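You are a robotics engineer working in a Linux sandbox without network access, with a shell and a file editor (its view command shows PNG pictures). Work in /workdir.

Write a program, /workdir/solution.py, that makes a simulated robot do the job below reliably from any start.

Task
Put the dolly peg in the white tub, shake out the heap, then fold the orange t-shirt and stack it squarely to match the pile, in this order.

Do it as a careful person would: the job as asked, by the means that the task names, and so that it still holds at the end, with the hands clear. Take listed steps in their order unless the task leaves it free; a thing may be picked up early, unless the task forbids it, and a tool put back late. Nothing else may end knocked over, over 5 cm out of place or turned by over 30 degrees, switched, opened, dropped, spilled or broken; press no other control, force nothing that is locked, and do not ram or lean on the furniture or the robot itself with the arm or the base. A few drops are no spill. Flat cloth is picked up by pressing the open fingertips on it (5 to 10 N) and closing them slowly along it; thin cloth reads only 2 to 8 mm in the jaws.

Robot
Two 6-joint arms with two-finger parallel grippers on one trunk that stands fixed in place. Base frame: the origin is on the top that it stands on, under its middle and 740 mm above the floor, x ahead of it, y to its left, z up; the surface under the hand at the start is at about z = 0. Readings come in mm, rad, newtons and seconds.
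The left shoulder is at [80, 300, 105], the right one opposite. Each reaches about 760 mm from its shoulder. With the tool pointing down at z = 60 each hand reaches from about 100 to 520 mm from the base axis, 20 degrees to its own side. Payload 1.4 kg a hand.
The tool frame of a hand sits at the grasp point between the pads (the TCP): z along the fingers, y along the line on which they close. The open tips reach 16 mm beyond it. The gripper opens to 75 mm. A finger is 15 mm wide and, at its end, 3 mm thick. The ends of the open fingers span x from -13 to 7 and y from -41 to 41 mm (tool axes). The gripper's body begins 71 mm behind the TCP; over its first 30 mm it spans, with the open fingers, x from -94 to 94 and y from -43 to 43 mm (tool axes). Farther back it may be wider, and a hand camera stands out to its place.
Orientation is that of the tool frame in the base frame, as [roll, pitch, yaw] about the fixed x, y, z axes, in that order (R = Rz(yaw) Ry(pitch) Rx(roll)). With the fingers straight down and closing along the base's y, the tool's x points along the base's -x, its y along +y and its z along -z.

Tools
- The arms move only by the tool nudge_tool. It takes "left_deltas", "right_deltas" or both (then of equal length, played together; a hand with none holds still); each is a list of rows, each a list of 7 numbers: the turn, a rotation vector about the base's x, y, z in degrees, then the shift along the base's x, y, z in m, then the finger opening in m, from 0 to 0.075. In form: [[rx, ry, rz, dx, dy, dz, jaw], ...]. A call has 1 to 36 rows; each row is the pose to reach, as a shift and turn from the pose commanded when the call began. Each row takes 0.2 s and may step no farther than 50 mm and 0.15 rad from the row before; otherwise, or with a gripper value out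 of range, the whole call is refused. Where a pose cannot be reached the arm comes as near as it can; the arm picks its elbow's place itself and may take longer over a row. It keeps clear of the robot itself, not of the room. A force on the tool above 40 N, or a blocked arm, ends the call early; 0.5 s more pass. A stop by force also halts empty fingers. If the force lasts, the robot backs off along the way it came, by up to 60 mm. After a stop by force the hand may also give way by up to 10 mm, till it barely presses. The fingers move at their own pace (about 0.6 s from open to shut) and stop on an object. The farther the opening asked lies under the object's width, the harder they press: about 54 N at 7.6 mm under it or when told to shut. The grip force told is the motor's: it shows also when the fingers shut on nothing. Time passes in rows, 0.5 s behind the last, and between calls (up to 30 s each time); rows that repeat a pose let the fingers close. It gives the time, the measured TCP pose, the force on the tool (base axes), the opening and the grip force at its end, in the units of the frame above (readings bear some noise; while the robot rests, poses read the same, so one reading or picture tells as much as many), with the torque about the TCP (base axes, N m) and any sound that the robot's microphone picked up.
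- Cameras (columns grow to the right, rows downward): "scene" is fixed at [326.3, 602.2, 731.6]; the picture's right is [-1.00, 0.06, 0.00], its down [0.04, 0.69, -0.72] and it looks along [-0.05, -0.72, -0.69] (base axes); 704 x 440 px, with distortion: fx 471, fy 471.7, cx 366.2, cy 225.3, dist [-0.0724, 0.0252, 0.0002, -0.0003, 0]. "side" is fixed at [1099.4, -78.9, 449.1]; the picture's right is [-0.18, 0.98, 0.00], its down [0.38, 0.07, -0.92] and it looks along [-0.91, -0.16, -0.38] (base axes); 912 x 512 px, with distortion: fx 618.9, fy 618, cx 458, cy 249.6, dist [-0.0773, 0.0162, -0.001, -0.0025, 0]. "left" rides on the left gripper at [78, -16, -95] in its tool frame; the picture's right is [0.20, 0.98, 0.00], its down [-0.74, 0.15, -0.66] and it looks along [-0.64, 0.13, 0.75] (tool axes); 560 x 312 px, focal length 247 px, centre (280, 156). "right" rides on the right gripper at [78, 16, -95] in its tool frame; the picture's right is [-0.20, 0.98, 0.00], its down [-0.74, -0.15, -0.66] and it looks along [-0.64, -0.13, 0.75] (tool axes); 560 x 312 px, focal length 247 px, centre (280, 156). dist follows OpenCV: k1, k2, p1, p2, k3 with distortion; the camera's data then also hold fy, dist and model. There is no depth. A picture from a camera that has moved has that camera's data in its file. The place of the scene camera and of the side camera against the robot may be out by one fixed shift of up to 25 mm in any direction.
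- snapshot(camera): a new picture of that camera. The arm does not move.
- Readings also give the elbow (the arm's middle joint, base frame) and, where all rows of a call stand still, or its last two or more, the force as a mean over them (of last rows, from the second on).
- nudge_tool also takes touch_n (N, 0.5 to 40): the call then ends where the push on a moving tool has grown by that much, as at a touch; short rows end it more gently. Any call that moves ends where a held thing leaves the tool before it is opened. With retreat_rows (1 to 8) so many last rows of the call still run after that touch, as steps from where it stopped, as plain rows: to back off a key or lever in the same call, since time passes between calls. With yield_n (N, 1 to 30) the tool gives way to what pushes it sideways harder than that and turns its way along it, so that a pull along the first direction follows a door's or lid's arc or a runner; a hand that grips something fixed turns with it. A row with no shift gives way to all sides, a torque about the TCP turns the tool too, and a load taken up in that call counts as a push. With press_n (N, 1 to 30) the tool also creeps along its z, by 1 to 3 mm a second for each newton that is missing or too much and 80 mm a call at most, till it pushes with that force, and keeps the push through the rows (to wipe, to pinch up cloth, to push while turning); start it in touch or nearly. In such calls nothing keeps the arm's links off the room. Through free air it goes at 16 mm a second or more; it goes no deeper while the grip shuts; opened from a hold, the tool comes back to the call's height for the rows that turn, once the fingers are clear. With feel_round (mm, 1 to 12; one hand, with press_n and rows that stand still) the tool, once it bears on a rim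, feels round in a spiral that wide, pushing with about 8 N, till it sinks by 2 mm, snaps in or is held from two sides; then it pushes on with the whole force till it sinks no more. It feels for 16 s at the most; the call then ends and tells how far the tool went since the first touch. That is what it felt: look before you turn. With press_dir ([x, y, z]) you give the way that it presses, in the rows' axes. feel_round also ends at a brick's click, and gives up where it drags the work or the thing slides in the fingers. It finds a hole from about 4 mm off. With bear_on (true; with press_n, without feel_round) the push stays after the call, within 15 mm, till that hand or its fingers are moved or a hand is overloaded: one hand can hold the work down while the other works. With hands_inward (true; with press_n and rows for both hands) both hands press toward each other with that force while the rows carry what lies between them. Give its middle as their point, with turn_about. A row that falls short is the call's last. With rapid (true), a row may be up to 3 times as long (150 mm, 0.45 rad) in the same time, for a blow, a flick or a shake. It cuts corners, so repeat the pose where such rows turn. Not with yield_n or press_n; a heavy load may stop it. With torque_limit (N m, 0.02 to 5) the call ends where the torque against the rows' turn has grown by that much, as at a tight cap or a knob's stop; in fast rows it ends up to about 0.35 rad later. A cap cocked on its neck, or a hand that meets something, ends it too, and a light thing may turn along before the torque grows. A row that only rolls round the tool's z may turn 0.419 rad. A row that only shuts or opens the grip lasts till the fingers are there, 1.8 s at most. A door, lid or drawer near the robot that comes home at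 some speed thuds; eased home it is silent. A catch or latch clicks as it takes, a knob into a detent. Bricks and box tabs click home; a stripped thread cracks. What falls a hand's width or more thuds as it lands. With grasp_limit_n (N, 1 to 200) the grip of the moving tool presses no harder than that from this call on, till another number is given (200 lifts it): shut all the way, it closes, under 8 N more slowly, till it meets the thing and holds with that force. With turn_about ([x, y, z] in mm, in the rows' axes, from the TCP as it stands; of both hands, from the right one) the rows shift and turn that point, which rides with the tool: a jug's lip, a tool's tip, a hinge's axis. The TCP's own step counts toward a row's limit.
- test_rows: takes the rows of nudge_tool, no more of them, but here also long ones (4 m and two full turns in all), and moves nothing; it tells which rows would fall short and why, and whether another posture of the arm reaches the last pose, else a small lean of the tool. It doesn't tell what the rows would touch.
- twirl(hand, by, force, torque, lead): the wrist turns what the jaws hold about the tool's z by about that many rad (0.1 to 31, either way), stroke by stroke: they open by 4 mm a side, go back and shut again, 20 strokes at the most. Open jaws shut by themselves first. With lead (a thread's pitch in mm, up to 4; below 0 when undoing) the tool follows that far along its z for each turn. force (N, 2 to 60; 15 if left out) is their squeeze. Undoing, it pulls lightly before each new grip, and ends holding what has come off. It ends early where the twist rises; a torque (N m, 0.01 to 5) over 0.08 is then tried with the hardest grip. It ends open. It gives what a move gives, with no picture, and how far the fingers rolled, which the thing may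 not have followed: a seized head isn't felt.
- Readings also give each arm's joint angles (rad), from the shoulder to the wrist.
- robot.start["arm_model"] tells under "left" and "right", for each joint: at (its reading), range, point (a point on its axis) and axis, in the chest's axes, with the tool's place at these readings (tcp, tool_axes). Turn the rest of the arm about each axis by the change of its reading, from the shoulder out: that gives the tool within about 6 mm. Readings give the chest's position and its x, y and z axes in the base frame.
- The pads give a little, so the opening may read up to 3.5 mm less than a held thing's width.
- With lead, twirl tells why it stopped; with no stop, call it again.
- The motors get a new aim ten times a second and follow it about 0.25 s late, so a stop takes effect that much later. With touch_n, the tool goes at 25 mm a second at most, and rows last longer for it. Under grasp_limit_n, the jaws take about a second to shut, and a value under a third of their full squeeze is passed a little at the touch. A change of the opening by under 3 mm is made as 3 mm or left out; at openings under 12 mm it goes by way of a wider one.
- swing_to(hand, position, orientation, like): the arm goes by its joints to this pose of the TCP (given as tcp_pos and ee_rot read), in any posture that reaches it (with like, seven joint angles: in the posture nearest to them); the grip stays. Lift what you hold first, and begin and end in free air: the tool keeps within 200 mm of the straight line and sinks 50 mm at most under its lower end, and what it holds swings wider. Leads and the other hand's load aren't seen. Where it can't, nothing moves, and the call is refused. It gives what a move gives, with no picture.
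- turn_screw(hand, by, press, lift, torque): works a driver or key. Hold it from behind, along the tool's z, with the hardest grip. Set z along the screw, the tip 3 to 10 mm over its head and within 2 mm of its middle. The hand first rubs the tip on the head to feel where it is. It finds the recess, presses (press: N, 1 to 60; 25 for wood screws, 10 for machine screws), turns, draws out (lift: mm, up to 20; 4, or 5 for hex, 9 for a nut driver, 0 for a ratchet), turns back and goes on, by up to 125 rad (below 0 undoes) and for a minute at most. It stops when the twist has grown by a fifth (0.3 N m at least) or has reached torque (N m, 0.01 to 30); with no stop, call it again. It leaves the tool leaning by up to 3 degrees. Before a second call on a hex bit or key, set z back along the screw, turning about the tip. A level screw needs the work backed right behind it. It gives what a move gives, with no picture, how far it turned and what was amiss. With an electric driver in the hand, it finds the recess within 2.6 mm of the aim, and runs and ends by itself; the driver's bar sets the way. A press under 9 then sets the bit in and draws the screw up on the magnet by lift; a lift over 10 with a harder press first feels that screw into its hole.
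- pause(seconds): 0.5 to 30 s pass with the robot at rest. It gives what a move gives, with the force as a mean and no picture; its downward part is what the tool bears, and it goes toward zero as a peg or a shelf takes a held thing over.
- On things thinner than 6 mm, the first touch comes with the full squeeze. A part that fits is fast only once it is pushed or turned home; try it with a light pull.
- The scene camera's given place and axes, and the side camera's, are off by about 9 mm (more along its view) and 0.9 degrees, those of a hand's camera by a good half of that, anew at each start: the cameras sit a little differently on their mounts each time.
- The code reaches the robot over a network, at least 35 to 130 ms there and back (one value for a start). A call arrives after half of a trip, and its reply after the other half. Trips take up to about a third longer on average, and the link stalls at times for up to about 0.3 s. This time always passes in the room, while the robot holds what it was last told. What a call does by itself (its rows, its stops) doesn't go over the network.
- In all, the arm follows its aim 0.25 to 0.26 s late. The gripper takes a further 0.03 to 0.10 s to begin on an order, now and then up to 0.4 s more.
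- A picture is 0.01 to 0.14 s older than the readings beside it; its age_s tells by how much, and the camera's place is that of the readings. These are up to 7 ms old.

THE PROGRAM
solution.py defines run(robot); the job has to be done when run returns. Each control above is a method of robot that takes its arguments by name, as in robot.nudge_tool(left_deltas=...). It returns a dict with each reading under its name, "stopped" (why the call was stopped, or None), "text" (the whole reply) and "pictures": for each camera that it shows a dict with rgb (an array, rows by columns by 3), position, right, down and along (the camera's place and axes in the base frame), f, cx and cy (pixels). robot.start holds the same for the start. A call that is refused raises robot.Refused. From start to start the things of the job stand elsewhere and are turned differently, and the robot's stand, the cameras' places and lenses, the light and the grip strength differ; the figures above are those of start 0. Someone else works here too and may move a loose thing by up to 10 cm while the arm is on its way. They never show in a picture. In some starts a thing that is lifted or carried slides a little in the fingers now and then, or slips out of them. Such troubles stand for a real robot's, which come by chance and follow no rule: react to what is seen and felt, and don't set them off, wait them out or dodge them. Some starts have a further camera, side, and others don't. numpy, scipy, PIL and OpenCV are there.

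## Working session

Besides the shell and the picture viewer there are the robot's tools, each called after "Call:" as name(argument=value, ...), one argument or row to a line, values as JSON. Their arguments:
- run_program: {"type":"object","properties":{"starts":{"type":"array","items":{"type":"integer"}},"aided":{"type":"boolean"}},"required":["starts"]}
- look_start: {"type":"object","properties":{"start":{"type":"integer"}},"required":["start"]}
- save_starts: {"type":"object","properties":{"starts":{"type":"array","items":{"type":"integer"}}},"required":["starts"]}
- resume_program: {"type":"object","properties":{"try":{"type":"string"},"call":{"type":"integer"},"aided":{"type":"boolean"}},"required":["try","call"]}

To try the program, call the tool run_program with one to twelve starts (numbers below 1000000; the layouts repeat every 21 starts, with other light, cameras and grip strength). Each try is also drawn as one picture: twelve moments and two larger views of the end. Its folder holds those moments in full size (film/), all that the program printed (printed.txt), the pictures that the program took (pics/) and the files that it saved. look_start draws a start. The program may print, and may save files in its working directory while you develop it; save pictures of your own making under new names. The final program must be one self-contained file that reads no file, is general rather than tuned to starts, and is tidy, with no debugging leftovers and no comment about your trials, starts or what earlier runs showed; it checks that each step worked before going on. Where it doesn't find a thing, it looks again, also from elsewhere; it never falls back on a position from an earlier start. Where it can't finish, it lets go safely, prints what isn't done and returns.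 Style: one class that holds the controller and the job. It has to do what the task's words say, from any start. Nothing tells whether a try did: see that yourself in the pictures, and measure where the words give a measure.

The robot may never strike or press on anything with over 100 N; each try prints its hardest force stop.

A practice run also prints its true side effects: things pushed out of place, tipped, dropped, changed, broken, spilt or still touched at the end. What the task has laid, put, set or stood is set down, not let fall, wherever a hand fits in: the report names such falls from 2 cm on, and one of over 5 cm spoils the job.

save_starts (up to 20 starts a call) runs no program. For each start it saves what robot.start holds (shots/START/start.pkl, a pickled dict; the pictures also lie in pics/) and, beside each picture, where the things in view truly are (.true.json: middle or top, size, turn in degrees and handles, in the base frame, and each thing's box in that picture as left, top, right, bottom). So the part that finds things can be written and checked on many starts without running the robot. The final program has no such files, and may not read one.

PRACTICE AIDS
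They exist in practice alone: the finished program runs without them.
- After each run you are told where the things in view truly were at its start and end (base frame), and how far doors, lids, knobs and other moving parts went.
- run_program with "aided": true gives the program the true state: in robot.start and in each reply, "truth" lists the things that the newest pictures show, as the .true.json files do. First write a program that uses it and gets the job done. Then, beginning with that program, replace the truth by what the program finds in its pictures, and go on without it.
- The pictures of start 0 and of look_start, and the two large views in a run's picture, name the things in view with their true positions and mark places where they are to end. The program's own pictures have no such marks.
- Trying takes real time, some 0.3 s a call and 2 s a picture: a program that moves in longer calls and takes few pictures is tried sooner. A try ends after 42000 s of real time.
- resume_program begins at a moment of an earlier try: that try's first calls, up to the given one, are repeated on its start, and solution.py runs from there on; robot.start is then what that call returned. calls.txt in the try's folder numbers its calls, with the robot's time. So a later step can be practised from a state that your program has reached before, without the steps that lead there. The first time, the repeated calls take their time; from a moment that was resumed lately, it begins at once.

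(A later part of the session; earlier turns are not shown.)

```bash
cd /workdir && cat src/50_cloth.py src/60_unfold.py
```

```text
    # ---- Handling cloth ----

    def cloth(self, views):
        """The outline of the orange shirt."""
        found = self.outlines(self.chart(views, ['orange'], 5.0), 4000)
        if not found:
            raise RuntimeError('the shirt was not found')
        return found[0]

    def spot(self, tip, out, offset, axes, play=80.0):
        """A grasp at an offset from a tip of the outline; out leads off the cloth, play lets the tip wander along its edge."""
        out = out / np.linalg.norm(out)
        return {'tip': np.array(tip, float), 'out': out, 'offset': offset - self.depth * out, 'axes': axes, 'play': play}

    def closing(self, hand, point, line):
        """Upright tool axes that close along a line, with the camera on the side that suits the arm."""
        natural = self.heading(point - [BASE_X, SIDE[hand] * BASE_Y]) + PI - 0.45 * SIDE[hand]
        camera = self.heading(line) + PI / 2
        return self.tool(camera + PI * (np.cos(camera - natural) < 0))

    @staticmethod
    def leaning(axes, lean):
        """Tool axes tipped so that the fingers point toward a level vector, by its length in rad."""
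        return Rotation.from_rotvec([lean[1], -lean[0], 0]).as_matrix() @ axes

    def fingertips(self, hand):
        point, axes = self.aim(hand)
        return point + TIP * axes[:, 2]

    def grasps(self, spots, height):
        return self.postures({h: np.append(s['tip'] + s['offset'], height) for h, s in spots.items()},
                             {h: s['axes'] for h, s in spots.items()}, level=True, ahead=TIP)

    def rim(self, view, height):
        """The points of the shirt's outline that a view shows."""
        chart = self.chart([view], ['orange'], height)
        rim = (chart > 0.5) & (cv2.dilate(np.uint8(chart <= 0.5), np.ones((3, 3))) > 0)
        return ORIGIN + CELL * np.argwhere(rim)[:, ::-1]

    def refind(self, hand, spot, height):
        """Finds the tip of a spot anew from close by; the flatter the camera looks at it, the less that counts."""
        view = self.view(hand)
        sight = self.eye(view)[0] - np.append(spot['tip'], height)
        trust = np.interp(sight[2] / np.linalg.norm(sight), [0.5, 0.75], [0, 1])
        points = self.rim(view, height + 5) - spot['tip']
        points = points[np.linalg.norm(points, axis=1) < 50]
        if len(points) >= 10:
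            score = points @ spot['out'] - (points @ spot['out'][::-1].dot(np.diag([-1, 1]))) ** 2 / spot['play']
            spot['tip'] = spot['tip'] + trust * points[score > score.max() - 1.5].mean(0)
        elif trust > 0.5:
            raise Mishap('the cloth is not where it was seen')

    def pinch(self, spots, opening, height=0.0):
        """Presses open fingertips on the cloth, closes them along it and lifts it a little."""
        def raised(by):
            return self.shifted(dict.fromkeys(spots, by * UP), grasps)

        def pressed(postures):
            return {h: q + self.load(h, q, -PINCH * UP) for h, q in postures.items()}

        grasps = self.grasps(spots, height)
        high, low = raised(130), raised(55)
        self.move({h: [high[h], low[h]] for h in spots}, dict.fromkeys(spots, 75.0), step=70, hold=2)
        for hand, spot in spots.items():
            self.refind(hand, spot, height)
        grasps = self.grasps(spots, height)
        self.move(raised(35), dict.fromkeys(spots, opening), rows=2, hold=1)
        legs = raised(16), raised(8), raised(3), pressed(raised(3))
        self.move({h: [leg[h] for leg in legs] for h in spots}, step=22, hold=1)
        for _ in range(3):
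            self.move(pressed(self.shifted({h: (self.place(h) - self.forward(h, grasps[h])[0]) * UP for h in spots}, grasps)))
            try:
                self.move({h: self.goal[h] for h in spots}, dict.fromkeys(spots, 0.0), rows=3, hold=1)
                return self.carry(raised(25))
            except Mishap:
                if not self.state['stopped'] or max(self.jaw[h] for h in spots) == 0:
                    raise
        raise Mishap('the cloth keeps leaving the fingers')

    def carry(self, ways, step=45.0, hold=0):
        """Moves hands that hold cloth."""
        self.move(ways, step=step, hold=hold)
        if min(self.width(h) for h in ways) < 0.4:
            raise Mishap('the cloth is not in the fingers')

    def course(self, waypoints, axes=None):
        """Postures that take the fingertips through waypoints (each a point for every hand).

        The tools keep near to the axes, which are given once or for each waypoint, else near to their present ones.
        """
        near, ways = self.goal, {h: [] for h in waypoints[0]}
        axes = axes or self.axes()
        for points, wanted in zip(waypoints, axes if isinstance(axes, list) else [axes] * len(waypoints)):
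            near = self.postures(points, wanted, near=near, ahead=TIP)
            for hand in ways:
                ways[hand].append(near[hand])
        return ways

    def release(self, opening=45.0, away=None):
        """Lets go of cloth that the hands have brought down, and leaves it upward or by a level shift for each."""
        away = away or dict.fromkeys(HANDS, np.zeros(2))
        self.move({h: self.goal[h] for h in away}, dict.fromkeys(away, opening), hold=1)
        low, high = (self.shifted({h: np.append(part * away[h], z) for h in away}) for part, z in ((0.7, 10), (1, 65)))
        self.move({h: [low[h], high[h]] for h in away})

    def pair(self, x, z, span, y=MIDDLE, turn=0.0):
        """Points for the two hands, a span apart round a middle, side by side unless they are turned."""
        return {h: np.append([x, y] + SIDE[h] * span / 2 * self.unit(PI / 2 + turn), z) for h in HANDS}

    def axes(self):
        return {h: self.aim(h)[1] for h in HANDS}

    def facing(self, lean, turn=0.0, inside=False):
        """Tools side by side that lean toward each other, with the cameras outside or the left one inside."""
        return {'left': self.tool(turn - PI / 2, -lean) if inside else self.tool(turn + PI / 2, lean),
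                'right': self.tool(turn - PI / 2, lean)}

    def stretch(self):
        """Draws the hands apart until the cloth between them is taut; gives their distance."""
        for _ in range(16):
            span = self.place('left')[1] - self.place('right')[1]
            if self.aim('left')[0][1] - self.aim('right')[0][1] > span + 15:
                break
            self.carry(self.shifted({h: np.array([0, 13.0 * SIDE[h], 0]) for h in HANDS}))
        return span

    def shake(self):
        high = {h: self.goal[h] for h in HANDS}
        low = self.shifted(dict.fromkeys(HANDS, np.array([-30.0, 0, -70])))
        self.carry({h: [low[h], low[h], high[h], high[h]] * 2 for h in HANDS}, step=140)

    # ---- Shaking out and spreading ----

    def tip_spot(self, hand, tip, centre):
        out = (tip - centre) / np.linalg.norm(tip - centre)
        return self.spot(tip, out, -16 * out, self.closing(hand, tip, out[::-1] * [-1, 1]))

    def take_tips(self, left, right):
        self.pinch({'left': self.tip_spot('left', left, right), 'right': self.tip_spot('right', right, left)}, 40.0)

    def take_heap(self, outline, anew):
        """Takes the cloth by its two farthest tips or, anew, by one of them and the tip that stands out between.

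        Where they lie close, one is first drawn away.
        """
        hull = cv2.convexHull(outline)[:, 0].astype(float)
        apart = np.linalg.norm(hull[:, None] - hull, axis=-1)
        tips = hull[list(np.unravel_index(apart.argmax(), apart.shape))]
        if anew:
            apex = hull[abs((hull - tips[0]) @ self.unit(self.heading(tips[1] - tips[0]) + PI / 2)).argmax()]
            tips = [apex, max(tips, key=lambda p: np.linalg.norm(p - apex))]
        left, right = sorted(tips, key=lambda p: -p[1] - 0.3 * p[0])
        if np.linalg.norm(left - right) > 350 or anew:
            return self.take_tips(left, right)
        self.move({'right': PARK}, step=90)
        self.pinch({'left': self.tip_spot('left', left, right)}, 40.0)
        toward = np.array([480.0, 160.0]) - right
        left = right + 390 * toward / np.linalg.norm(toward)
        self.carry(self.course([{'left': np.append(left, 50)}]))
        self.move({'right': SURVEY[1]['right']}, step=90, hold=3)
        outline = self.cloth([self.view('right')])
        right = outline[np.linalg.norm(outline - left, axis=1).argmax()]
        self.pinch({'right': self.tip_spot('right', right, left)}, 40.0)

    def hang(self, height, span, inside=False):
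        """Holds the cloth up, draws it taut from a span between the hands and shakes it; gives their distance."""
        left, right = (self.fingertips(h) for h in HANDS)
        first, turn = np.linalg.norm((left - right)[:2]), self.wrap(self.heading(left - right) - PI / 2)
        way, axes = [], []
        if max(left[2], right[2]) < 100:
            way, axes = [{h: self.fingertips(h) + 100 * UP for h in HANDS}], [self.axes()]
        for part in np.linspace(0, 1, 2 + int(abs(turn) / 0.5))[1:]:
            x, y, z, wide = (1 - part) * np.r_[(left + right)[:2] / 2, 150, first] + part * np.array([330, MIDDLE, height, span])
            way.append(self.pair(x, z, wide, y, (1 - part) * turn))
            axes.append(self.facing(0.3, (1 - part) * turn, inside))
        self.carry(self.course(way, axes), step=70)
        span = self.stretch()
        self.shake()
        return span

    def unwind(self, upper, span):
        """Shakes the cloth as it hangs from one hand, so that what is wound round its held edge falls open."""
        lower = HANDS[upper == 'left']
        below = np.array([350, 30 + SIDE[lower] * 0.28 * span, 490 - 0.75 * span])
        ways = self.course([{upper: np.array([x, 30 + SIDE[upper] * 0.17 * span, z]), lower: below}
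                            for x, z in ((385, 490), (315, 400))], self.facing(0.3))
        self.carry({h: way[0] for h, way in ways.items()}, step=70)
        self.carry({h: [low, low, high, high] * 2 for h, (high, low) in ways.items()}, step=140)

    def shake_out(self):
        """Shakes the held cloth and lays it down, drawing it toward the robot."""
        span = self.hang(425, np.linalg.norm(self.place('left') - self.place('right')))
        for hand in HANDS:
            self.unwind(hand, span)
        self.carry(self.course([self.pair(330, 425, span - 10)], self.facing(0.3)), step=70)
        self.shake()
        way = ((530, 320), (510, 250), (390, 120), (265, 20), (215, 5))
        self.carry(self.course([self.pair(x, z, span, 15) for x, z in way], self.facing(0.3)))
        self.release()

    def find_hem(self, outline):
        """The corners of the hem where it lies flat (left, right, as seen from the neck), or None."""
        points = outline.astype(float)
        corners = [int(np.linalg.norm(points - c, axis=1).argmin()) for c in cv2.approxPolyDP(outline, 5, True)[:, 0]]
        best, least = None, 1.0
        for first in corners:
            ring = np.roll(points, -first, 0) - points[first]
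            for last in (np.array(corners) - first) % len(points):
                width = np.linalg.norm(ring[last])
                if not (270 < width < 345 and 45 < last < len(ring) - 90):
                    continue
                along = ring[last] / width
                inward = np.array([along[1], -along[0]])
                sides = np.array([ring[-45], ring[last + 45] - ring[last]])
                sides /= np.linalg.norm(sides, axis=1)[:, None]
                fault = (abs(ring[:last] @ inward).max() / 28) ** 2 + ((1 - sides @ inward) / 0.3).sum()
                if fault < least:
                    best, least = (points[first], points[first] + ring[last]), fault
        return best

    @staticmethod
    def corners(outline, out):
        """The corners (left, right, looking outward) of the end of an outline to which out leads."""
        left = out[::-1] * [-1, 1]
        return [outline[(outline @ (out + side * left)).argmax()].astype(float) for side in (1, -1)]

    def face_up(self, views, outline):
        """Whether the star on the shirt's front shows."""
        inside = cv2.fillPoly(np.zeros(GRID, np.uint8), [np.int32((outline - ORIGIN) / CELL)], 1)
        inside = cv2.distanceTransform(inside, cv2.DIST_L2, 3) * CELL > 30
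        stars = [inside & (self.chart([view], ['pale'], 5.0) > 0.5) for view in views]
        return max(star.sum() for star in stars) * CELL ** 2 > 700

    def take_hem(self, corners):
        """Takes the hem's corners (left, right, looking outward), with the hands facing each other."""
        left = (corners[0] - corners[1]) / np.linalg.norm(corners[0] - corners[1])
        out, sides = left[::-1] * [1, -1], [(corners[0], left), (corners[1], -left)]
        sides = sides if left @ [0.6, 1] > 0 else sides[::-1]
        axes = self.facing(0.25, self.heading(sides[0][1]) - PI / 2)
        self.pinch({hand: self.spot(tip, side + out, -14 * out - 13 * side, axes[hand])
                    for hand, (tip, side) in zip(HANDS, sides)}, 30.0)

    def spread(self, sideways):
        """Shakes the shirt by its hem and lays it down, drawing it toward the robot or to the right; gives that way.

        Taken up again from the side, the shirt has changed hands and so comes to lie on its other face.
        """
        span = self.hang(455, 250.0)
        if sideways:
            way = ((360, 50, 445, 0.5), (375, 60, 430, 1.0), (380, 85, 390, 1.45), (375, 115, 290, 1.5),
                   (360, 100, 200, 1.5), (350, 20, 105, 1.5), (345, -40, 30, 1.5), (345, -65, 8, 1.5))
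        else:
            way = ((515, 85, 455, 0), (622, 85, 425, 0), (608, 85, 370, 0), (480, 75, 245, 0), (340, 60, 115, 0),
                   (230, 48, 30, 0), (182, MIDDLE, 8, 0))
        self.carry(self.course([self.pair(x, z, span, y, turn) for x, y, z, turn in way],
                               [self.facing(0.3, turn) for *_, turn in way]))
        self.release()
        return self.unit(PI + way[-1][3])

    def put_down(self):
        """After a mishap: lays out across the table what a hand still holds, and lets go."""
        held = [h for h in HANDS if self.jaw[h] == 0 and self.width(h) > 0.4]
        try:
            if len(held) == 1 and self.aim(held[0])[0][2] > 100:
                hand, other = held[0], HANDS[held[0] == 'left']
                self.move({other: PARK}, step=90)
                way = [{hand: np.array([370, MIDDLE + SIDE[hand] * y, z])}
                       for y, z in ((-70, 380), (-70, 250), (110, 80), (200, 8))]
                self.move(self.course(way, self.facing(0.3)), step=45)
            elif held:
                self.move(self.course([{h: np.append(self.fingertips(h)[:2], 8) for h in held}]), step=45)
            self.release()
        except Mishap:
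            self.set_jaws(dict.fromkeys(HANDS, 45.0))

    def lies_flat(self, outline):
        shirt = self.measure(outline)
        return 280 < shirt['width'] < 340 and shirt['length'] > 370 and cv2.contourArea(outline) > 118000

    def flatten(self):
        """Shakes the shirt out and spreads it until it lies flat on its back with the neck far; gives its outline."""
        drawn, shakes, spreads = None, 0, 0
        for _ in range(14):
            try:
                views = self.survey()
                outline = self.cloth(views)
                neck_far = drawn is not None and drawn[0] < -0.7
                face_down = neck_far and not self.face_up(views, outline)
                if neck_far and not face_down and self.lies_flat(outline):
                    return outline
                hem = self.find_hem(outline) if drawn is None else self.corners(outline, drawn)
                if shakes and spreads < 5 and hem and 240 < np.linalg.norm(hem[0] - hem[1]) < 350:
                    spreads, self.depth = spreads + 1, 3.0 * (spreads % 3)
                    self.take_hem(hem)
                    drawn = None
                    drawn = self.spread(face_down)
                else:
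                    drawn, spreads = None, 0
                    self.take_heap(outline, shakes % 2)
                    self.shake_out()
                    shakes += 1
            except Mishap:
                self.put_down()
        raise RuntimeError('the shirt did not come to lie flat')
```

```bash
cd /workdir && cat src/70_fold.py src/80_pile.py src/90_job.py
```

```text
    # ---- Folding ----

    def measure(self, outline):
        """The frame of a shirt that lies with its neck far: the hem's middle, the axes (left, ahead), the outline in them."""
        points, turn = outline.astype(float), 0.0
        for _ in range(3):
            axes = np.array([self.unit(turn + PI / 2), self.unit(turn)])
            u, v = axes @ points.T
            collar = np.mean([points[(v + 0.15 * side * u).argmax()] for side in (1, -1)], 0)
            band = (v > v.min() + 60) & (v < v.min() + 160)
            if band.sum() < 20:
                raise Mishap('the shirt does not lie as it should')
            middle = (u[band].min() + u[band].max()) / 2
            sides = [np.median(u[band & side]) for side in (u > middle, u < middle)]
            turn = self.heading(collar - np.array([np.mean(sides), v.min() + 110]) @ axes)
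        hem = np.median(np.append(v[(v < v.min() + 60) & (abs(u - middle) < 70)], v.min()))
        return {'origin': np.array([np.mean(sides), hem]) @ axes, 'axes': axes,
                'width': sides[0] - sides[1], 'length': collar @ axes[1] - hem}

    def side(self, outline, out):
        """The middle of the straight side of an outline to which out leads, and the direction square to that side."""
        left = out[::-1] * [-1, 1]
        u, v = outline @ left, outline @ out
        stations = np.linspace(u.min(), u.max(), 24)[3:-3]
        reach = np.array([v[abs(u - s) < 4].max() for s in stations])
        slope = np.median((reach[9:] - reach[:9]) / (stations[9:] - stations[:9]))
        middle = stations.mean() * left + np.median(reach - slope * (stations - stations.mean())) * out
        return middle, (out - slope * left) / np.hypot(1, slope)

    @staticmethod
    def crossing(outline, point, along):
        """Where a line enters and leaves an outline; the end to which it leads comes first."""
        v = ((outline - point) @ along)[abs((outline - point) @ (along[::-1] * [-1, 1])) < 3]
        if len(v) < 2:
            raise Mishap('the shirt does not lie as it should')
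        return point + v.max() * along, point + v.min() * along

    def take_line(self, ends, axes, opening, inward):
        """Takes the ends (for the left hand, for the right) of a line across the shirt; gives the distance of the hands."""
        out = (ends[0] - ends[1]) / np.linalg.norm(ends[0] - ends[1])
        self.pinch({h: self.spot(end, SIDE[h] * out, -inward * SIDE[h] * out, axes[h], 8.0) for h, end in zip(HANDS, ends)}, opening)
        return np.linalg.norm(self.fingertips('left') - self.fingertips('right'))

    def tuck_left(self, outline):
        """Hangs the shirt from the line of its first fold and lays it across the table on the short flap, neck to the left."""
        shirt = self.measure(outline)
        left, ahead = shirt['axes']
        ends = self.crossing(outline, shirt['origin'] + 99 * left, ahead)
        span = self.take_line(ends, self.facing(0.0, self.heading(ahead) - PI / 2, True), 42.0, 24.0)
        span = self.hang(370, span - 10, True)
        way = ((585, 375), (620, 335), (540, 220), (452, 120), (378, 55), (324, 28), (280, 8))
        self.carry(self.course([self.pair(x, z, span, 128.0) for x, z in way], self.facing(0.3, 0.0, True)))
        self.release(30.0)

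    def tuck_right(self, outline):
        """Lifts the line of the second fold until the flap beyond it hangs, and lays it back on that flap."""
        middle, near = self.side(outline, self.unit(PI))
        turn = self.heading(-near)
        ends = self.crossing(outline, middle - 198 * near, self.unit(turn + PI / 2))
        axes = self.facing(0.25, turn)
        span = self.take_line(ends, axes, 42.0, 24.0)
        held = np.mean([self.fingertips(h)[:2] for h in HANDS], 0)
        way = ((50, 85), (120, 150), (180, 150), (150, 90), (95, 48), (45, 24), (12, 8))
        self.carry(self.course([self.pair((held + d * near)[0], z, span + 6, (held + d * near)[1], turn) for d, z in way],
                               axes), step=35)
        self.release(30.0)

    def astride(self, collar):
        """Tools that hold the two sides of a strip whose collar has a heading, the left hand on the far side."""
        return {'left': self.tool(collar - self.P['tl'], 0.25), 'right': self.tool(collar + PI - self.P['tr'], 0.25)}

    def pleat(self, outline, length):
        """Lifts the strip at a length from its collar, draws the hem's end after it, and lays it back on that end."""
        middle, near = self.side(outline, self.unit(PI))
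        collar = near[::-1] * [1, -1]
        ends = self.crossing(outline, middle + (((outline - middle) @ collar).max() - length) * collar, -near)
        turn = self.heading(collar)
        span = self.take_line(ends, self.astride(turn), *self.P['t3'])
        held = np.mean([self.fingertips(h)[:2] for h in HANDS], 0)
        way = np.array([(45, 75), (105, 135), (135, 135), (105, 80), (58, 44)]) * self.P['size']
        way = [(*(held + d * collar), z) for d, z in (*way, (self.P['end'], 12))]
        self.carry(self.course([self.pair(x, z, span + 6, y, turn - PI) for x, y, z in way], self.astride(turn)), step=30)
        self.release(34.0)

    def lay_on(self, outline, pile):
        """Takes the folded shirt by the corners of its fold and draws it, low, up onto the pile."""
        near = self.side(outline, self.unit(PI))[1]
        fold, turn, collar = near[::-1] * [-1, 1], pile['along'], self.unit(pile['along'])
        axes, (opening, inward) = self.astride(self.heading(-fold)), self.P['t4']
        self.pinch({h: self.spot(tip, fold - SIDE[h] * near, 17 * SIDE[h] * near - inward * fold, axes[h])
                    for h, tip in zip(HANDS, self.corners(outline, fold))}, opening)
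        left, right = (self.fingertips(h)[:2] for h in HANDS)
        span, z = np.linalg.norm(left - right) + 4, self.P['low']
        x, y = (left + right) / 2
        way = [self.pair(x, z + 8, span, y - 10, turn - PI)]
        for part, height in ((0.7, z + 8), (0.0, z), (-0.6, z), (-1.0, PILE + 10)):
            x, y = pile['centre'] + part * (pile['length'] / 2 - inward - 8) * collar
            way.append(self.pair(x, height, span, y, turn - PI))
        self.carry(self.course(way, self.astride(turn)), step=22, hold=1)
        self.settle(HANDS)
        self.release(34.0, {h: 14 * SIDE[h] * self.unit(turn - PI / 2) - 8 * collar for h in HANDS})

    # ---- The pile ----

    def find_pile(self, views, known=None):
        """The pile, with the heading of its collar: near to that of a known one, else away from the star on its top."""
        known = known or {'colours': ['blue'], 'height': PILE, 'along': None}
        collar = known['along']
        for outline in self.outlines(self.chart(views, known['colours'], known['height'] - 8), 15000):
            pile = self.box(outline)
            if 200 < pile['length'] < 320 and 165 < pile['width'] < 270:
                inside = cv2.fillConvexPoly(np.zeros(GRID, np.uint8), np.int32((cv2.convexHull(outline) - ORIGIN) / CELL), 1)
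                star = np.argwhere((self.chart(views, ['white'], PILE) > 0.5) & (cv2.erode(inside, np.ones((15, 15))) > 0))
                if collar is None and len(star) > 50:
                    collar = self.heading(pile['centre'] - ORIGIN - CELL * star.mean(0)[::-1])
                if collar is not None:
                    return {**known, **pile, 'along': collar + self.wrap(4 * (pile['along'] - collar)) / 4}
        return None

    def astray(self, thing, centre, along):
        """Roughly how far the edges of a thing lie from those at a pose."""
        return np.hypot(np.linalg.norm(thing['centre'] - centre), 90 * self.wrap(thing['along'] - along))

    def plan_stroke(self, pile, centre, along, pushed):
        """The first of a few straight strokes that take the pile to a pose: hand, start, end, the fingers' heading.

        A stroke drags on the top or pushes on a side; the pile follows the fingertip like a trailer.
        Points in the plane are complex numbers here.
        """
        rng, half = np.random.default_rng(0), np.array([pile['length'], pile['width']]) / 2
        ring = np.exp(2j * PI * np.arange(24) / 24)
        ring = half[0] * np.clip(1.42 * ring.real, -1, 1) + 1j * half[1] * np.clip(1.42 * ring.imag, -1, 1)
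        far = self.astray(pile, centre, along)
        longest, weights = min(22, 5 + far / 4), (0.15, 0.2, 0.25, 0.3, 1.0) if far > 150 and not pushed else (0.5, 0.5, 1.0)
        hands = HANDS if pushed else HANDS[1:]
        bases = np.array([[BASE_X + 1j * SIDE[h] * BASE_Y] for h in hands])

        def crowded(points, room):
            return np.maximum(room - self.headroom(np.stack([points.real, points.imag, 0 * points.real], -1), 0), 0)

        def rate(plans):
            middle, turn, cost, strokes = complex(*pile['centre']), np.full(len(plans), pile['along']), 0, []
            for (a, b, c, d), weight in zip(plans.transpose(1, 2, 0), weights):
                collar = np.exp(1j * turn)
                if pushed:
                    a, b = np.array([a, b]) / np.maximum(abs(a), abs(b))
                    inward = -collar * np.where(abs(a) > abs(b), a, 1j * b)
                    grip = a * (half[0] - 28) + 1j * b * (half[1] - 28) - 28 * inward / collar
                    step, tip = 0.45 * longest * (1 + d) * inward * np.exp(0.2j * c), middle + grip * collar
                    start, finger = tip - STANDOFF * inward, inward * np.exp(1j * np.angle((tip - bases) / inward).clip(-1.4, 1.4))
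                    cost += crowded(start[:, None], 40)
                else:
                    grip, step = a * (half[0] - 48) + 1j * b * (half[1] - 38), longest * (c + 1j * d)
                    start = tip = middle + grip * collar
                    finger = (tip - bases) / abs(tip - bases)
                    cost += 3 * np.maximum(abs(a), abs(b)) ** 4 + 4 * np.maximum((step / finger[0]).real, 0)
                reach = np.max([abs(p - 130 * finger - bases) + 130 for p in (start, tip + 5 * step)], 0)
                strokes.append((reach, start, tip + 5 * step, np.angle(finger)))
                over = reach.min(0) - REACH
                cost += 20 * (len(strokes) == 1) * np.maximum(2 - abs(step), 0)
                cost += 5 * np.maximum(over, 0) + np.maximum(over + 50, 0) * (0.2 * (not pushed) + abs(step) / 60) + 0.1 * abs(step)
                for _ in range(5):
                    arm = grip * np.exp(1j * turn)
                    swing = (arm.conj() * step).imag / (GYRATION ** 2 + abs(arm) ** 2)
                    middle, turn = middle + step - 1j * swing * arm, turn + swing
                    cost += 3 * crowded(middle[:, None] + np.exp(1j * turn)[:, None] * ring, 20)
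                cost += 3 * pushed * np.maximum(middle.real - centre[0] - 5, 0)
                twist = self.wrap(turn - along)
                cost += weight * np.hypot(abs(middle - complex(*centre)), 90 * twist) + 100 * pushed * twist ** 2
            return cost, strokes[0]

        best = rng.uniform(-1, 1, (1000, len(weights), 4))
        for spread in 0.5 * 0.92 ** np.arange(36):
            plans = np.r_[best, best[rng.integers(len(best), size=400)] + rng.normal(0, spread, (400, *best[0].shape))].clip(-1, 1)
            cost, first = rate(plans)
            best = plans[np.argsort(cost)[:20]]
        reach, start, end, headings = (part[..., cost.argmin()] for part in first)
        return hands[reach.argmin()], *(np.array([p.real, p.imag]) for p in (start, end)), headings[reach.argmin()]

    def set_down(self, hand, spot, axes, height, force):
        """Presses shut fingertips on what lies at a height; gives the posture in which they touch it."""
        high, low, near, on = (self.posture(hand, np.append(spot, height + z), axes, ahead=TIP, floor=20.0) for z in (110, 40, 12, 0))
        self.travel({HANDS[hand == 'left']: PARK})
        self.move({hand: [high, low]}, {hand: 0.0}, step=90, hold=1)
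        self.move({hand: [near, on, on + self.load(hand, on, -force * UP)]}, step=16, hold=1)
        if abs(self.tips(hand)[2] - height) > 14:
            raise Mishap('the fingers have come down on something else')
        return on

    def drag(self, pile, hand, start, end, heading):
        """Drags the pile by its top, where only steep fingers hold."""
        axes, height = self.euler('ZYZ', heading, PI / 2 + 1.1, -1.9 * SIDE[hand]), pile['height'] - 4
        force = PRESS * np.append(0.5 * self.unit(self.heading(end - start)), -1)
        way = [self.posture(hand, np.append(p, height), axes, ahead=TIP, floor=20.0) for p in np.linspace(start, end, 4)]
        self.set_down(hand, start, axes, height, PRESS)
        self.move({hand: [q + self.load(hand, q, force) for q in way]}, step=14, hold=1)
        self.move({hand: [way[-1], self.shifted({hand: 25 * UP}, {hand: way[-1]})[hand]]})

    def shove(self, pile, hand, start, end, heading):
        """Pushes the side of the lowest shirt, in short moves that each make up for what the one before has missed.

        Pushing outward, the fingertips keep just off the table, where they would jam; sideways they slide on it.
        """
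        length, ahead = np.linalg.norm(end - start), self.unit(self.heading(end - start))
        wanted = self.euler('ZYZ', heading, PI / 2 + 1.1, np.copysign(1.8, np.sin(self.heading(ahead) - heading)))
        contact, base = start + STANDOFF * ahead, np.array([BASE_X, SIDE[hand] * BASE_Y])
        far = max(contact, end, key=lambda p: np.linalg.norm(p - base))
        sideways = np.linalg.norm(far - base) > 580 and ahead @ self.unit(self.heading(far - base)) < 0.68
        self.blocks['pile'] = {**pile, 'centre': pile['centre'] + far - contact}
        try:
            axes = self.forward(hand, self.posture(hand, np.append(far, 6.0), wanted, ahead=TIP, floor=20.0))[1]
        finally:
            del self.blocks['pile']
        ground = {hand: self.set_down(hand, start, axes, 0.0, 6.0)}
        miss, level = np.zeros(3), self.tips(hand)[2]
        self.move(self.shifted({hand: (level + (-8 if sideways else 24)) * UP}, ground))
        for distance in np.r_[10, 22, np.linspace(36, length, 2 + int((length - 36) / 22))]:
            shift = np.append(distance * ahead, level + (-8 if sideways else np.interp(distance, [10, 36], [20, 12])))
            self.move(self.shifted({hand: shift + miss}, ground), step=12)
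            off = np.append(start, 0) + shift - self.tips(hand)
            off[2] = min(off[2] + 11, 0) if sideways else off[2]
            miss = np.clip(miss + 0.8 * off, -20, 20)
        self.move(self.shifted({hand: np.append(-25 * ahead, 30)}))

    def next_stop(self, pile, home):
        """Where to push the pile next: past the tub, then along its far side, where the hands still reach, then home."""
        corner = self.blocks['tub']['centre'] + [160, 235]
        (x, y), (home_x, home_y) = pile['centre'], home['centre']
        if x < corner[0] - 25 and y > corner[1] - 70:
            return np.array([corner[0], max(corner[1], -30.0)]), 1.75
        if y > home_y + 30:
            return np.array([min(home_x - 10, corner[0] + 25), home_y]), np.clip(home['along'], 1.6, 1.9)
        return home['centre'], home['along']

    def look_at_pile(self, pile):
        return self.search('pile', lambda views: self.find_pile(views, pile), pile['centre'])

    def move_pile(self, pile, goal, pushed):
        """Brings the pile to the pose of a goal, stroke by stroke; gives it as it is seen there."""
        del self.blocks['pile']
        off = np.inf
        for _ in range(16):
            before, off = off, self.astray(pile, goal['centre'], goal['along'])
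            if off < 24 or before - 3 < off < 40:
                break
            stop = self.next_stop(pile, goal) if pushed else (goal['centre'], goal['along'])
            try:
                (self.shove if pushed else self.drag)(pile, *self.plan_stroke(pile, *stop, pushed))
            except Mishap:
                pass
            self.withdraw()
            self.travel({'left': PARK})
            pile = self.look_at_pile(pile)
        self.blocks['pile'] = pile
        return pile

    # ---- The job ----

    def attempt(self, step, *arguments):
        """Does a step on the shirt's outline; after a mishap, lets go, looks anew and grasps a little deeper."""
        for depth in (0.0, 7.0, 12.0):
            self.depth = depth
            try:
                return step(self.cloth(self.survey()), *arguments)
            except Mishap:
                self.put_down()
        raise Mishap('the shirt keeps escaping the fingers')

    def fold(self, pile):
        """Folds both sides of the flat shirt under, and then its lower half."""
        self.attempt(self.tuck_left)
        self.attempt(self.tuck_right)
        self.attempt(self.pleat, pile['length'] + 10)

    def stack(self, home):
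        """Brings the pile within reach of both hands, draws the folded shirt onto it and pushes it back."""
        outline = self.cloth(self.survey())
        middle, near = self.side(outline, self.unit(PI))
        packet = self.blocks['shirt'] = {**self.box(outline), 'height': 15.0}
        fold = near[::-1] * [-1, 1]
        beside = packet['centre'] + (((outline - packet['centre']) @ fold).max() + home['length'] / 2 + 26) * fold
        pile = self.move_pile(home, {'centre': beside, 'along': self.heading(-fold)}, False)
        del self.blocks['shirt']
        self.attempt(self.lay_on, pile)
        self.survey()
        pile = self.look_at_pile({**pile, 'colours': ['blue', 'orange'], 'height': PILE + 14})
        self.move_pile(pile, home, True)
```

```bash
cd /workdir && cat dev/h.py dev/exp.py dev/base.py dev/full.py solution.py; cat dev/xv.py dev/stage.py
```

```text
import sys; sys.path.insert(0,'/workdir/dev')
from exp import *
def halve(j,o,top=218,way=((235,215),(185,170),(115,145),(50,80),(0,35),(-40,8))):
    shirt=j.measure(o); left,ahead=shirt['axes']
    ends=j.crossing(o,shirt['origin']+(shirt['length']-top)*ahead,left)
    span=j.take_line(ends,j.facing(0.25,j.heading(ahead)),42.,22.)+6
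    up=((370,45,120,0),(370,45,270,0),(360,70,270,.5),(350,120,270,1.0),(335,200,260,1.5))
    j.carry(j.course([j.pair(x,z,span,y,t) for x,y,z,t in up],[j.facing(0.3,t) for *_,t in up]),hold=2)
    j.carry(j.course([j.pair(335+0.09*(235-y),z,span,y,1.55) for y,z in way],j.facing(0.3,1.55)),step=35); j.release(40.)
def unpinch(j,height,opening,force=3.0):
    g=j.shifted({h:(height-j.fingertips(h)[2])*UP for h in HANDS})
    j.move({h:[q,q+j.load(h,q,-force*UP)] for h,q in g.items()},step=12)
    j.move({h:j.goal[h] for h in HANDS},dict.fromkeys(HANDS,opening),rows=4,hold=1)
    j.move({h:[g[h],j.shifted({h:20*UP},g)[h]] for h in HANDS}); j.move(j.shifted(dict.fromkeys(HANDS,55*UP)))
def take_side(j,o,off=97):
    middle,out=j.side(o,j.unit(-PI/2)); ahead=-out; left=j.unit(j.heading(ahead)+PI/2)
    e=j.crossing(o,middle+30*ahead,left); centre=(e[0]+e[1])/2; j.log('width',np.linalg.norm(e[0]-e[1]),'length',((o-middle)@ahead).max())
    ends=j.crossing(o,centre+off*left,ahead); turn=j.heading(ahead)-PI/2
    return j.take_line(ends,j.facing(0.3,turn),42.,20.)+6
def accordion(j,span,way,c=(440,-60),shots=(),base=0):
    f=lambda way:j.carry(j.course([j.pair(c[0]+x,z+base,span,c[1]) for x,z in way],j.facing(0.35)),step=30,hold=1)
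    m=np.mean([j.fingertips(h) for h in HANDS],0)
    j.carry(j.course([j.pair(m[0]+30,110,span,m[1]),j.pair(m[0]+90,270,span,m[1]),j.pair(c[0]-60,350+base,span,c[1])],j.facing(0.35)),hold=3)
    k=0
    for n in (*shots,len(way)):
        f(way[k:n]); k=n; j.shot(str(way[n-1]))
def cross(j,lean,turn=0.0,both=False):
    a=j.facing(lean,turn); n=j.unit(turn+PI/2)
    a['left']=j.leaning(j.tool(turn+PI),-0.5*lean*n)
    if both: a['right']=j.leaning(j.tool(turn+PI),0.5*lean*n)
    return a
def take_side2(j,o,off=97,both=False,opening=56.,inward=23.):
    middle,out=j.side(o,j.unit(-PI/2)); ahead=-out; left=j.unit(j.heading(ahead)+PI/2)
    e=j.crossing(o,middle+30*ahead,left); centre=(e[0]+e[1])/2; j.log('width',np.linalg.norm(e[0]-e[1]),'length',((o-middle)@ahead).max())
    ends=j.crossing(o,centre+off*left,ahead); turn=j.heading(ahead)-PI/2
    return j.take_line(ends,cross(j,0.0 if both else 0.2,turn,both),opening,inward)+6
def accordion2(j,span,way,axes,c=(440,-60),shots=(),base=0):
    f=lambda way:j.carry(j.course([j.pair(c[0]+x,z+base,span,c[1]) for x,z in way],axes),step=30,hold=1)
    m=np.mean([j.fingertips(h) for h in HANDS],0)
    j.carry(j.course([j.pair(m[0]+30,110,span,m[1]),j.pair(m[0]+90,270,span,m[1]),j.pair(c[0]-60,350+base,span,c[1])],axes),hold=3); j.shot('hung')
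    k=0
    for n in (*shots,len(way)):
        f(way[k:n]); k=n; j.shot(str(way[n-1]))
"""helpers for resumed experiments"""
import sys,traceback; sys.path.insert(0,'/workdir/dev')
from base import *
class E(Dev):
    def look(s,label=''):
        v=Job.survey(s); s.log('LOOK',s.n,label); s.shot(label); s.shirt(); return s.cloth(v)
    def shot(s,label=''):
        s.snap('side'); s.log('SHOT',s.n,label)
    def go(s,f):
        try: f(s)
        except Exception as e: print(s.n,repr(e)); s.log(traceback.format_exc()); s.shot('error')
        s.store()
M='mock' in os.getcwd()
def rect(x0,x1,y0,y1): return np.float32(np.concatenate([np.linspace(a,b,150) for a,b in (((x0,y0),(x0,y1)),((x0,y1),(x1,y1)),((x1,y1),(x1,y0)),((x1,y0),(x0,y0)))]))
def look(j,label,*r):
    if M: j.withdraw(); j.move(SURVEY[0],step=90); return rect(*r) if r else None
    return j.look(label)
"""development wrapper: builds Job from src/, logs, stores state for resuming"""
import sys,glob,os,time,pickle,copy
sys.path.insert(0,'/workdir/dev')
SRC=''.join(open(f).read() for f in sorted(glob.glob('/workdir/src/*.py')))
exec(compile(SRC,'job','exec'))
np.set_printoptions(precision=2,suppress=True,linewidth=200)
def I(v): return '('+','.join(str(int(round(float(a)))) for a in v)+')'
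def V(*a): return np.array(a,float)
def startno(): return int(os.getcwd().split('start')[-1].split('_')[0])
def P(f): return pickle.load(open(f,'rb'))
class Tap:
    """counts and logs the robot's calls"""
    def __init__(s,robot,job): s.r=robot; s.job=job; s.start=robot.start; s.Refused=robot.Refused
    def __getattr__(s,name):
        def call(**kw):
            j=s.job; r=getattr(s.r,name)(**kw); j.n+=1; j.truth=r.get('truth') or j.truth
            if name!='nudge_tool': j.store()
            if name=='snapshot':
                c=kw['camera']; pic=dict(r['pictures'][c]); cv2.imwrite(f'p{j.n:03d}_{c}.png',pic['rgb'][...,::-1])
                pic.update(balance=j.balance.get(c),arms=[j.balls(h,j.joints(h)) for h in HANDS],cam=c,truth=r.get('truth'),error=copy.deepcopy(j.error),reading={h:j.reading(h) for h in HANDS},jaw={h:j.width(h) for h in HANDS}); pickle.dump(pic,open(f'p{j.n:03d}_{c}.pkl','wb'))
            elif name!='nudge_tool': j.log(f'[{j.n}] {name}',r['text'][:200].replace('\n',' '))
            return r
        return call
class Dev(Job):
    SKIP=('robot','state','out','t0','hist','truth')
    def __init__(s,robot,resume=None):
        s.n=0; s.truth=robot.start.get('truth'); s.t0=time.time(); s.out=open('log.txt','w',buffering=1); s.hist={}; s.fresh=False
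        Job.__init__(s,Tap(robot,s))
        if resume:
            s.__dict__.update(P(f'/workdir/runs/{resume[0]}/st{resume[1]:03d}.pkl'))
            s.n=resume[1]
    def store(s):
        d={k:v for k,v in s.__dict__.items() if k not in s.SKIP and k!='SKIP'}; pickle.dump(d,open(f'st{s.n:03d}.pkl','wb'))
    def log(s,*a): print(*a,file=s.out)
    def send(s,commands,jaws,**o):
        try: Job.send(s,commands,jaws,**o)
        finally: s.note(commands); s.store()
    def note(s,commands):
        r=s.state; f=sys._getframe(2); names=[]
        while f and len(names)<2:
            if f.f_code.co_name not in('move','<dictcomp>','run','g','carry'): names.append(f.f_code.co_name)
            if f.f_code.co_name=='run': break
            f=f.f_back
        txt=f"[{s.n}] {'<'.join(names)} t={r['time_s']:.0f}/{time.time()-s.t0:.0f} {r['stopped'] or ''}"
        for h in commands: txt+=f" |{h[0]} {I(s.tips(h) if 'shove' in names or 'set_down' in names else s.place(h))} e{I(s.place(h)-s.aim(h)[0])} F{I(r[h+'_contact_force'])} w={r[h+'_grip_width']}"
        s.log(txt)
        for l in r['text'].split('\n'):
            if not l.startswith(('left_','right_','time_s','chest','left joints','right joints')): s.log('     >',l)
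        with open('dyn.pkl','ab') as o: pickle.dump((s.n,{h:(s.command[h],s.reading(h),r[h+'_contact_force'],r[h+'_wrist_torque'],s.lead[h]) for h in commands}),o)
    def refind(s,h,spot,z):
        t=spot['tip'].copy()
        try: Job.refind(s,h,spot,z)
        finally: s.log('    refind',h,I(t),I(spot['tip']-t))
    def tell(s,what=''):
        T={}
        for c in ('scene','side'):
            s.snap(c); T.update({t['name']:t for t in s.truth or []})
        s.log('TRUE',what,*[f"{n.split()[1]} {I(t['centre'][:2])} {t['yaw']:.0f}" for n,t in T.items() if n.startswith('folded')],*[f"orange {' '.join(map(I,t['corners']))} neck {I(t['neck'])}" for n,t in T.items() if n.startswith('orange')])
    def drag(s,*a): s.stroke(*a,Job.drag)
    def shove(s,*a): s.stroke(*a,Job.shove)
    def set_down(s,h,*a):
        r=Job.set_down(s,h,*a); s.log('FELT',I(s.tips(h))); return r
    def stroke(s,p,h,a,b,hd,pushed):
        s.log('STROKE',h,'pile',I(p['centre']),round(np.degrees(p['along'])),I([p['length'],p['width']]),'at',I(a),'by',I(b-a),'heading',round(np.degrees(hd)))
        try: pushed(s,p,h,a,b,hd)
        except Mishap as e: s.log('FAILED',e); print(s.n,e); raise
        finally: s.withdraw(); s.travel({'left':PARK}); s.tell()
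    def put_down(s): s.log('MISHAP',sys.exc_info()[1]); print(s.n,sys.exc_info()[1]); Job.put_down(s)
    def watch(s,*names):
        for name in names:
            def g(*a,name=name,f=getattr(s,name),**k):
                try: return f(*a,**k)
                finally: s.log('    after',name); s.snap('scene'); s.shirt()
            setattr(s,name,g); s.SKIP=s.SKIP+(name,)
    def snap(s,*cams):
        for c in cams:
            try: s.robot.snapshot(camera=c)
            except s.robot.Refused: pass
    def shirt(s):
        for t in (s.truth or []):
            if t['name'].startswith('orange'): s.log('    own',*map(I,t['own_corners']),'neck',I(t['neck']),'open',t['lies_open'],'top',t['top_z'],'box',*map(I,t['corners'])); return t
def offline(run,call=None):
    j=Job.__new__(Job); f=sorted(glob.glob(f'/workdir/runs/{run}/st*.pkl'))[-1] if call is None else f'/workdir/runs/{run}/st{call:03d}.pkl'
    j.__dict__.update(P(f)); j.log=print; return j
def asview(f):
    p=P(f); h=p['cam']; return {'hand':h,'rgb':cv2.GaussianBlur(p['rgb'].astype(np.float32),(0,0),0.7)*np.float32(p.get('balance',1)),'reading':p['reading'][h],'shut':p['jaw'][h]<1,'truth':p['truth'],'arms':p.get('arms',[])}
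def variant():
    """takes the next entry of /workdir/queue.txt"""
    import fcntl
    with open('/workdir/queue.txt','r+') as f:
        fcntl.flock(f,fcntl.LOCK_EX); l=f.read().strip().split('\n'); f.seek(0); f.truncate(); f.write('\n'.join(l[1:])+'\n')
    print(l[0]); return eval('dict('+l[0]+')')
import sys,traceback; sys.path.insert(0,'/workdir/dev')
from base import *
DEFAULT=dict(t3=(42,20),t4=(40,13),tl=0.75,tr=1.25,size=1.0,end=0,low=60)
class D(Dev):
    def lay_on(s,o,p):
        s.log('LAY',I(p['centre']),round(np.degrees(p['along']))); Job.lay_on(s,o,p); s.tell('laid')
    def release(s,*a,**k):
        s.log('RELEASE',s.n,sys._getframe(1).f_code.co_name); s.snap('scene'); Job.release(s,*a,**k)
    def hang(s,*a):
        r=Job.hang(s,*a); s.log('HUNG',s.n,sys._getframe(1).f_code.co_name,round(r)); return r
    def survey(s):
        if time.time()-s.t0>s.P.get('cap',4300): raise RuntimeError('dev time')
        v=Job.survey(s); s.log('LOOK',s.n,sys._getframe(1).f_code.co_name); s.snap('side'); s.shirt(); return v
    def measure(s,o):
        m=Job.measure(s,o); s.log('MEASURE',I(m['origin']),m['axes'][1],I([m['width'],m['length'],cv2.contourArea(o)])); return m
def run(robot):
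    j=D(robot); j.P=dict(DEFAULT); j.P.update(variant()); j.log('P',j.P)
    try:
        j.calibrate(); j.put_peg_in_tub(); home=j.look_at_pile(j.search('pile',j.find_pile,V(700,-200))); j.home=j.blocks['pile']=home; j.log('HOME',I(home['centre']),round(np.degrees(home['along'])),I([home['length'],home['width']]))
        j.flatten(); j.fold(home)
        j.stack(home); j.tell('end')
    except Exception as e: print(j.n,repr(e)); j.log(traceback.format_exc()); j.snap('scene','side')
    j.store()
import sys; sys.path.insert(0,'/workdir/dev')
from h import *
def main(j):
    halve(j,j.cloth(j.survey()) if not M else rect(150,580,-112,202),214)
    span=take_side2(j,look(j,'halved',178,492,-50,170),both=True)
    accordion2(j,span,((-40,325),(35,250),(110,205),(128,192),(60,150),(-10,72),(-45,45),(-78,22)),cross(j,0.3,0,True),c=(440,-40),shots=(4,6))
    unpinch(j,8,44.); look(j,'folded')
def run(robot): E(robot,('042_start2',153) if not M else None).go(main)
"""xv.py [run]: top views of LOOKs and side crops of SHOTs of the newest run"""
import sys; sys.path.insert(0,'/workdir/dev')
from sv import *
import re
runs=sys.argv[1:] or [sorted(os.listdir('/workdir/runs'))[-1]]; ims=[];labs=[]
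X=eval(os.environ.get('X','(100,660)')); Y=eval(os.environ.get('Y','(-240,360)')); x0,y0,x1,y1=eval(os.environ.get('B','(330,120,790,500)')); H=int(os.environ.get('H',300))
for r in runs:
  d='/workdir/runs/'+r; last=''
  for l in open(d+'/log.txt'):
    m=re.match(r'(LOOK|SHOT) (\d+) ?(.*)',l)
    if not m: continue
    c=int(m[2]); skip=last=='LOOK' and not os.environ.get('A'); last=m[1]
    if m[1]=='LOOK':
        f=glob.glob(f'{d}/p{c+1:03d}_side.pkl'); im=disp(fused(offline(r,c),views(r,c,6),float(os.environ.get('Z',8))),X,Y,2*H/(X[1]-X[0]+2),P(f[0])['truth'] if f else None)
    else:
        im=cv2.imread(f'{d}/p{c:03d}_side.png')
        if im is None or skip: continue
        k=H/(y1-y0); im=cv2.resize(im[y0:y1,x0:x1],None,fx=k,fy=k,interpolation=cv2.INTER_AREA)
    ims.append(im); labs.append(f'{r[:3]} {c} {m[3]}')
montage(ims,'/workdir/view/a.png',min(len(ims),int(os.environ.get('C',4))),None,labs)
"""stage.py RUN marker [k-th LOOK after the last marker]: fused top views"""
import sys; sys.path.insert(0,'/workdir/dev')
from sv import *
import re
run,mark=sys.argv[1:3]; only=sys.argv[3:]; ims=[];labs=[]
k=float(os.environ.get('S',1)); X=eval(os.environ.get('X','(120,640)')); Y=eval(os.environ.get('Y','(-200,400)'))
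for d in sorted(glob.glob(f'/workdir/runs/{run}_*'),key=lambda d:int(d.split('start')[-1].split('_')[0])):
    r=d.split('/')[-1]
    if only and r.split('start')[-1] not in only: continue
    L=open(d+'/log.txt').read().split('\n')
    for m in mark.split(','):
      idx=[i for i,l in enumerate(L) if re.match(r'RELEASE \d+ '+m,l)]
      for i0 in idx[-int(os.environ.get('N',1)):]:
        look=[l for l in L[i0:] if l.startswith('LOOK')]
        if not look: continue
        call=int(look[0].split()[1]); j=offline(r,call); vs=views(r,call,6)
        T=[]
        if os.environ.get('T',1):
            f=glob.glob(f'{d}/p{call+1:03d}_side.pkl'); T=(P(f[0])['truth'] if f else vs[-1]['truth']) or []
        ims.append(disp(fused(j,vs,float(os.environ.get('Z',8))),X,Y,k,T)); labs.append(f'{r[4:]} {m} {call} '+(open(d+'/printed.txt').readline().strip() if os.environ.get('V',1) else ''))
montage(ims,'/workdir/view/a.png',min(len(ims),int(os.environ.get('C',max(1,1650//ims[0].shape[1])))),None,labs)
```

```bash
cd /workdir && ls runs | awk -F_ '{print $1}' | uniq -c | awk '{printf "%s:%s ", $2, $1}'; echo; ls runs/048*; ls backup; du -sh runs; df -h /workdir | tail -1
```

```text
003:1 004:1 005:4 006:4 007:1 008:1 009:1 010:4 011:4 012:2 013:5 014:6 015:6 016:1 017:1 018:1 019:1 020:1 021:1 022:1 023:6 024:1 025:8 026:8 027:8 028:12 029:8 030:6 031:6 032:1 033:10 034:12 035:12 036:10 037:8 038:10 039:8 040:6 041:6 042:12 043:1 044:1 045:1 046:1 047:1 048:1 
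calls.txt
dyn.pkl
film
film.png
log.txt
p155_left.pkl
p155_left.png
p156_right.pkl
p156_right.png
p158_left.pkl
p158_left.png
p159_right.pkl
p159_right.png
p161_left.pkl
p161_left.png
p162_right.pkl
p162_right.png
p164_left.pkl
p164_left.png
p165_right.pkl
p165_right.png
p177_left.pkl
p177_left.png
p178_right.pkl
p178_right.png
p180_left.pkl
p180_left.png
p181_right.pkl
p181_right.png
p183_left.pkl
p183_left.png
p184_right.pkl
p184_right.png
p185_side.pkl
p185_side.png
p187_left.pkl
p187_left.png
p188_right.pkl
p188_right.png
p195_side.pkl
p195_side.png
p197_side.pkl
p197_side.png
p199_side.pkl
p199_side.png
p201_side.pkl
p201_side.png
p208_left.pkl
p208_left.png
p209_right.pkl
p209_right.png
p211_left.pkl
p211_left.png
p212_right.pkl
p212_right.png
p214_left.pkl
p214_left.png
p215_right.pkl
p215_right.png
p216_side.pkl
p216_side.png
pics
printed.txt
solution.py
st154.pkl
st155.pkl
st156.pkl
st157.pkl
st158.pkl
st159.pkl
st160.pkl
st161.pkl
st162.pkl
st163.pkl
st164.pkl
st165.pkl
st166.pkl
st167.pkl
st168.pkl
st169.pkl
st170.pkl
st171.pkl
st172.pkl
st173.pkl
st174.pkl
st175.pkl
st176.pkl
st177.pkl
st178.pkl
st179.pkl
st180.pkl
st181.pkl
st182.pkl
st183.pkl
st184.pkl
st185.pkl
st186.pkl
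st187.pkl
st188.pkl
st189.pkl
st190.pkl
st191.pkl
st192.pkl
st193.pkl
st194.pkl
st195.pkl
st196.pkl
st197.pkl
st198.pkl
st199.pkl
st200.pkl
st201.pkl
st202.pkl
st203.pkl
st204.pkl
st205.pkl
st206.pkl
st207.pkl
st208.pkl
st209.pkl
st210.pkl
st211.pkl
st212.pkl
st213.pkl
st214.pkl
st215.pkl
st216.pkl
src_ctx10
src_ctx11a
12G	runs
/dev/vda        252G   14G   68G  17% /
```

```bash
cd /workdir && for r in $(ls runs | awk -F_ '{print $1}' | uniq); do d=$(ls -d runs/${r}_* | head -1); if [ -f $d/log.txt ]; then echo "$r: $(grep -oE '^\[[0-9]+\] [a-z_<]+' $d/log.txt | awk '{print $2}' | tr '<' '\n' | sort -u | grep -vE '^(travel|survey|withdraw|rise|calibrate|search|settle|pinch|release|set_jaws|touch_down|take_peg|put_peg_in_tub|across|send|main|go|look|hang|shake|stretch|take_tips|take_heap|shake_out|unwind|flatten|spread|take_hem|attempt|swing_to|regain)$' | tr '\n' ' ')"; fi; done
```

```text
006: down drag lift over snap 
007: lay open snap up 
008: down lay lift open over snap up 
009: down fold open over snap up 
010: snap 
011: 
012: 
013: 
014: carry g press 
015: press 
016: fold_side 
017: fold_side press turn_over 
018: wedge 
019: fold_in fold_sides press turn_over 
020: fold_hem fold_in press turn_over 
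021: 
022: press 
023: 
024: press 
025: change_hands press put_down 
026: press take_crosswise 
027: drag look_at_pile move_pile 
028: 
029: 
030: 
031: drag look_at_pile move_pile 
032: fold fold_side look_at_pile press turn_over 
042: drag lay_on move_pile pleat put_down set_down shove stroke take_line tuck_left tuck_right 
043:  halve lambda take_line 
044:  lambda take_line tuck_left tuck_right 
045:  accordion halve lambda take_line unpinch 
046: halve take_line unpinch 
047: halve take_line unpinch 
048:  accordion halve lambda take_line unpinch 
```

```bash
cd /workdir && ls -d runs/01[6-9]* runs/02[0-2]* runs/032* runs/03[3-9]_start[0-9] runs/04[01]* | tr '\n' ' '; python3 -c "
from PIL import Image; import glob
print(Image.open(glob.glob('runs/020*/film.png')[0]).size)"; cat runs/020*/solution.py | head -70
```

```text
runs/016_start1 runs/017_start1 runs/018_start1 runs/019_start1 runs/020_start1 runs/021_start1 runs/022_start1 runs/032_start1 runs/033_start0 runs/033_start1 runs/033_start2 runs/033_start4 runs/033_start5 runs/033_start7 runs/033_start9 runs/034_start1 runs/034_start4 runs/034_start9 runs/035_start0 runs/035_start2 runs/035_start3 runs/035_start5 runs/035_start6 runs/035_start7 runs/035_start8 runs/036_start3 runs/036_start6 runs/036_start8 runs/037_start3 runs/037_start8 runs/038_start0 runs/038_start3 runs/038_start8 runs/038_start9 runs/039_start0 runs/039_start3 runs/039_start8 runs/040_start13 runs/040_start21 runs/040_start24 runs/040_start3 runs/040_start34 runs/040_start8 runs/041_start13 runs/041_start21 runs/041_start3 runs/041_start34 runs/041_start55 runs/041_start8 (1280, 1000)
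import sys; sys.path.insert(0,'/workdir/dev')
from base import *
def run(robot):
    j=Dev(robot,('015_start1',150)); j.LOSS=8; j.SWING=0.7
    def look(s=None):
        o=j.cloth(j.survey())
        if s is None: s=j.measure(o)
        else: s['u'],s['v']=s['axes']@(o-s['origin']).T
        j.log('shirt',j.n,I(s['origin']),s['axes'][1],s['width'],s['length'],[(v,I([j.edge(s,k,v) for k in (1,-1)])) for v in (60,150,250,350) if (abs(s['v']-v)<4).any()]); return s
    try:
        s=look()
        for hand,other in (HANDS[::-1],HANDS):
            j.move({other:PARK},step=90)
            u,v=SIDE[hand]*s['u'],s['v']; k=np.where(v>250,u+0.5*v,0).argmax()
            j.fold_in(s,hand,u[k],v[k],92,0.5); s=look(s)
        j.fold_hem(s,226); j.survey(); j.snap('side')
    except RuntimeError as e: print(e); j.snap('scene','side')
    j.store()
```

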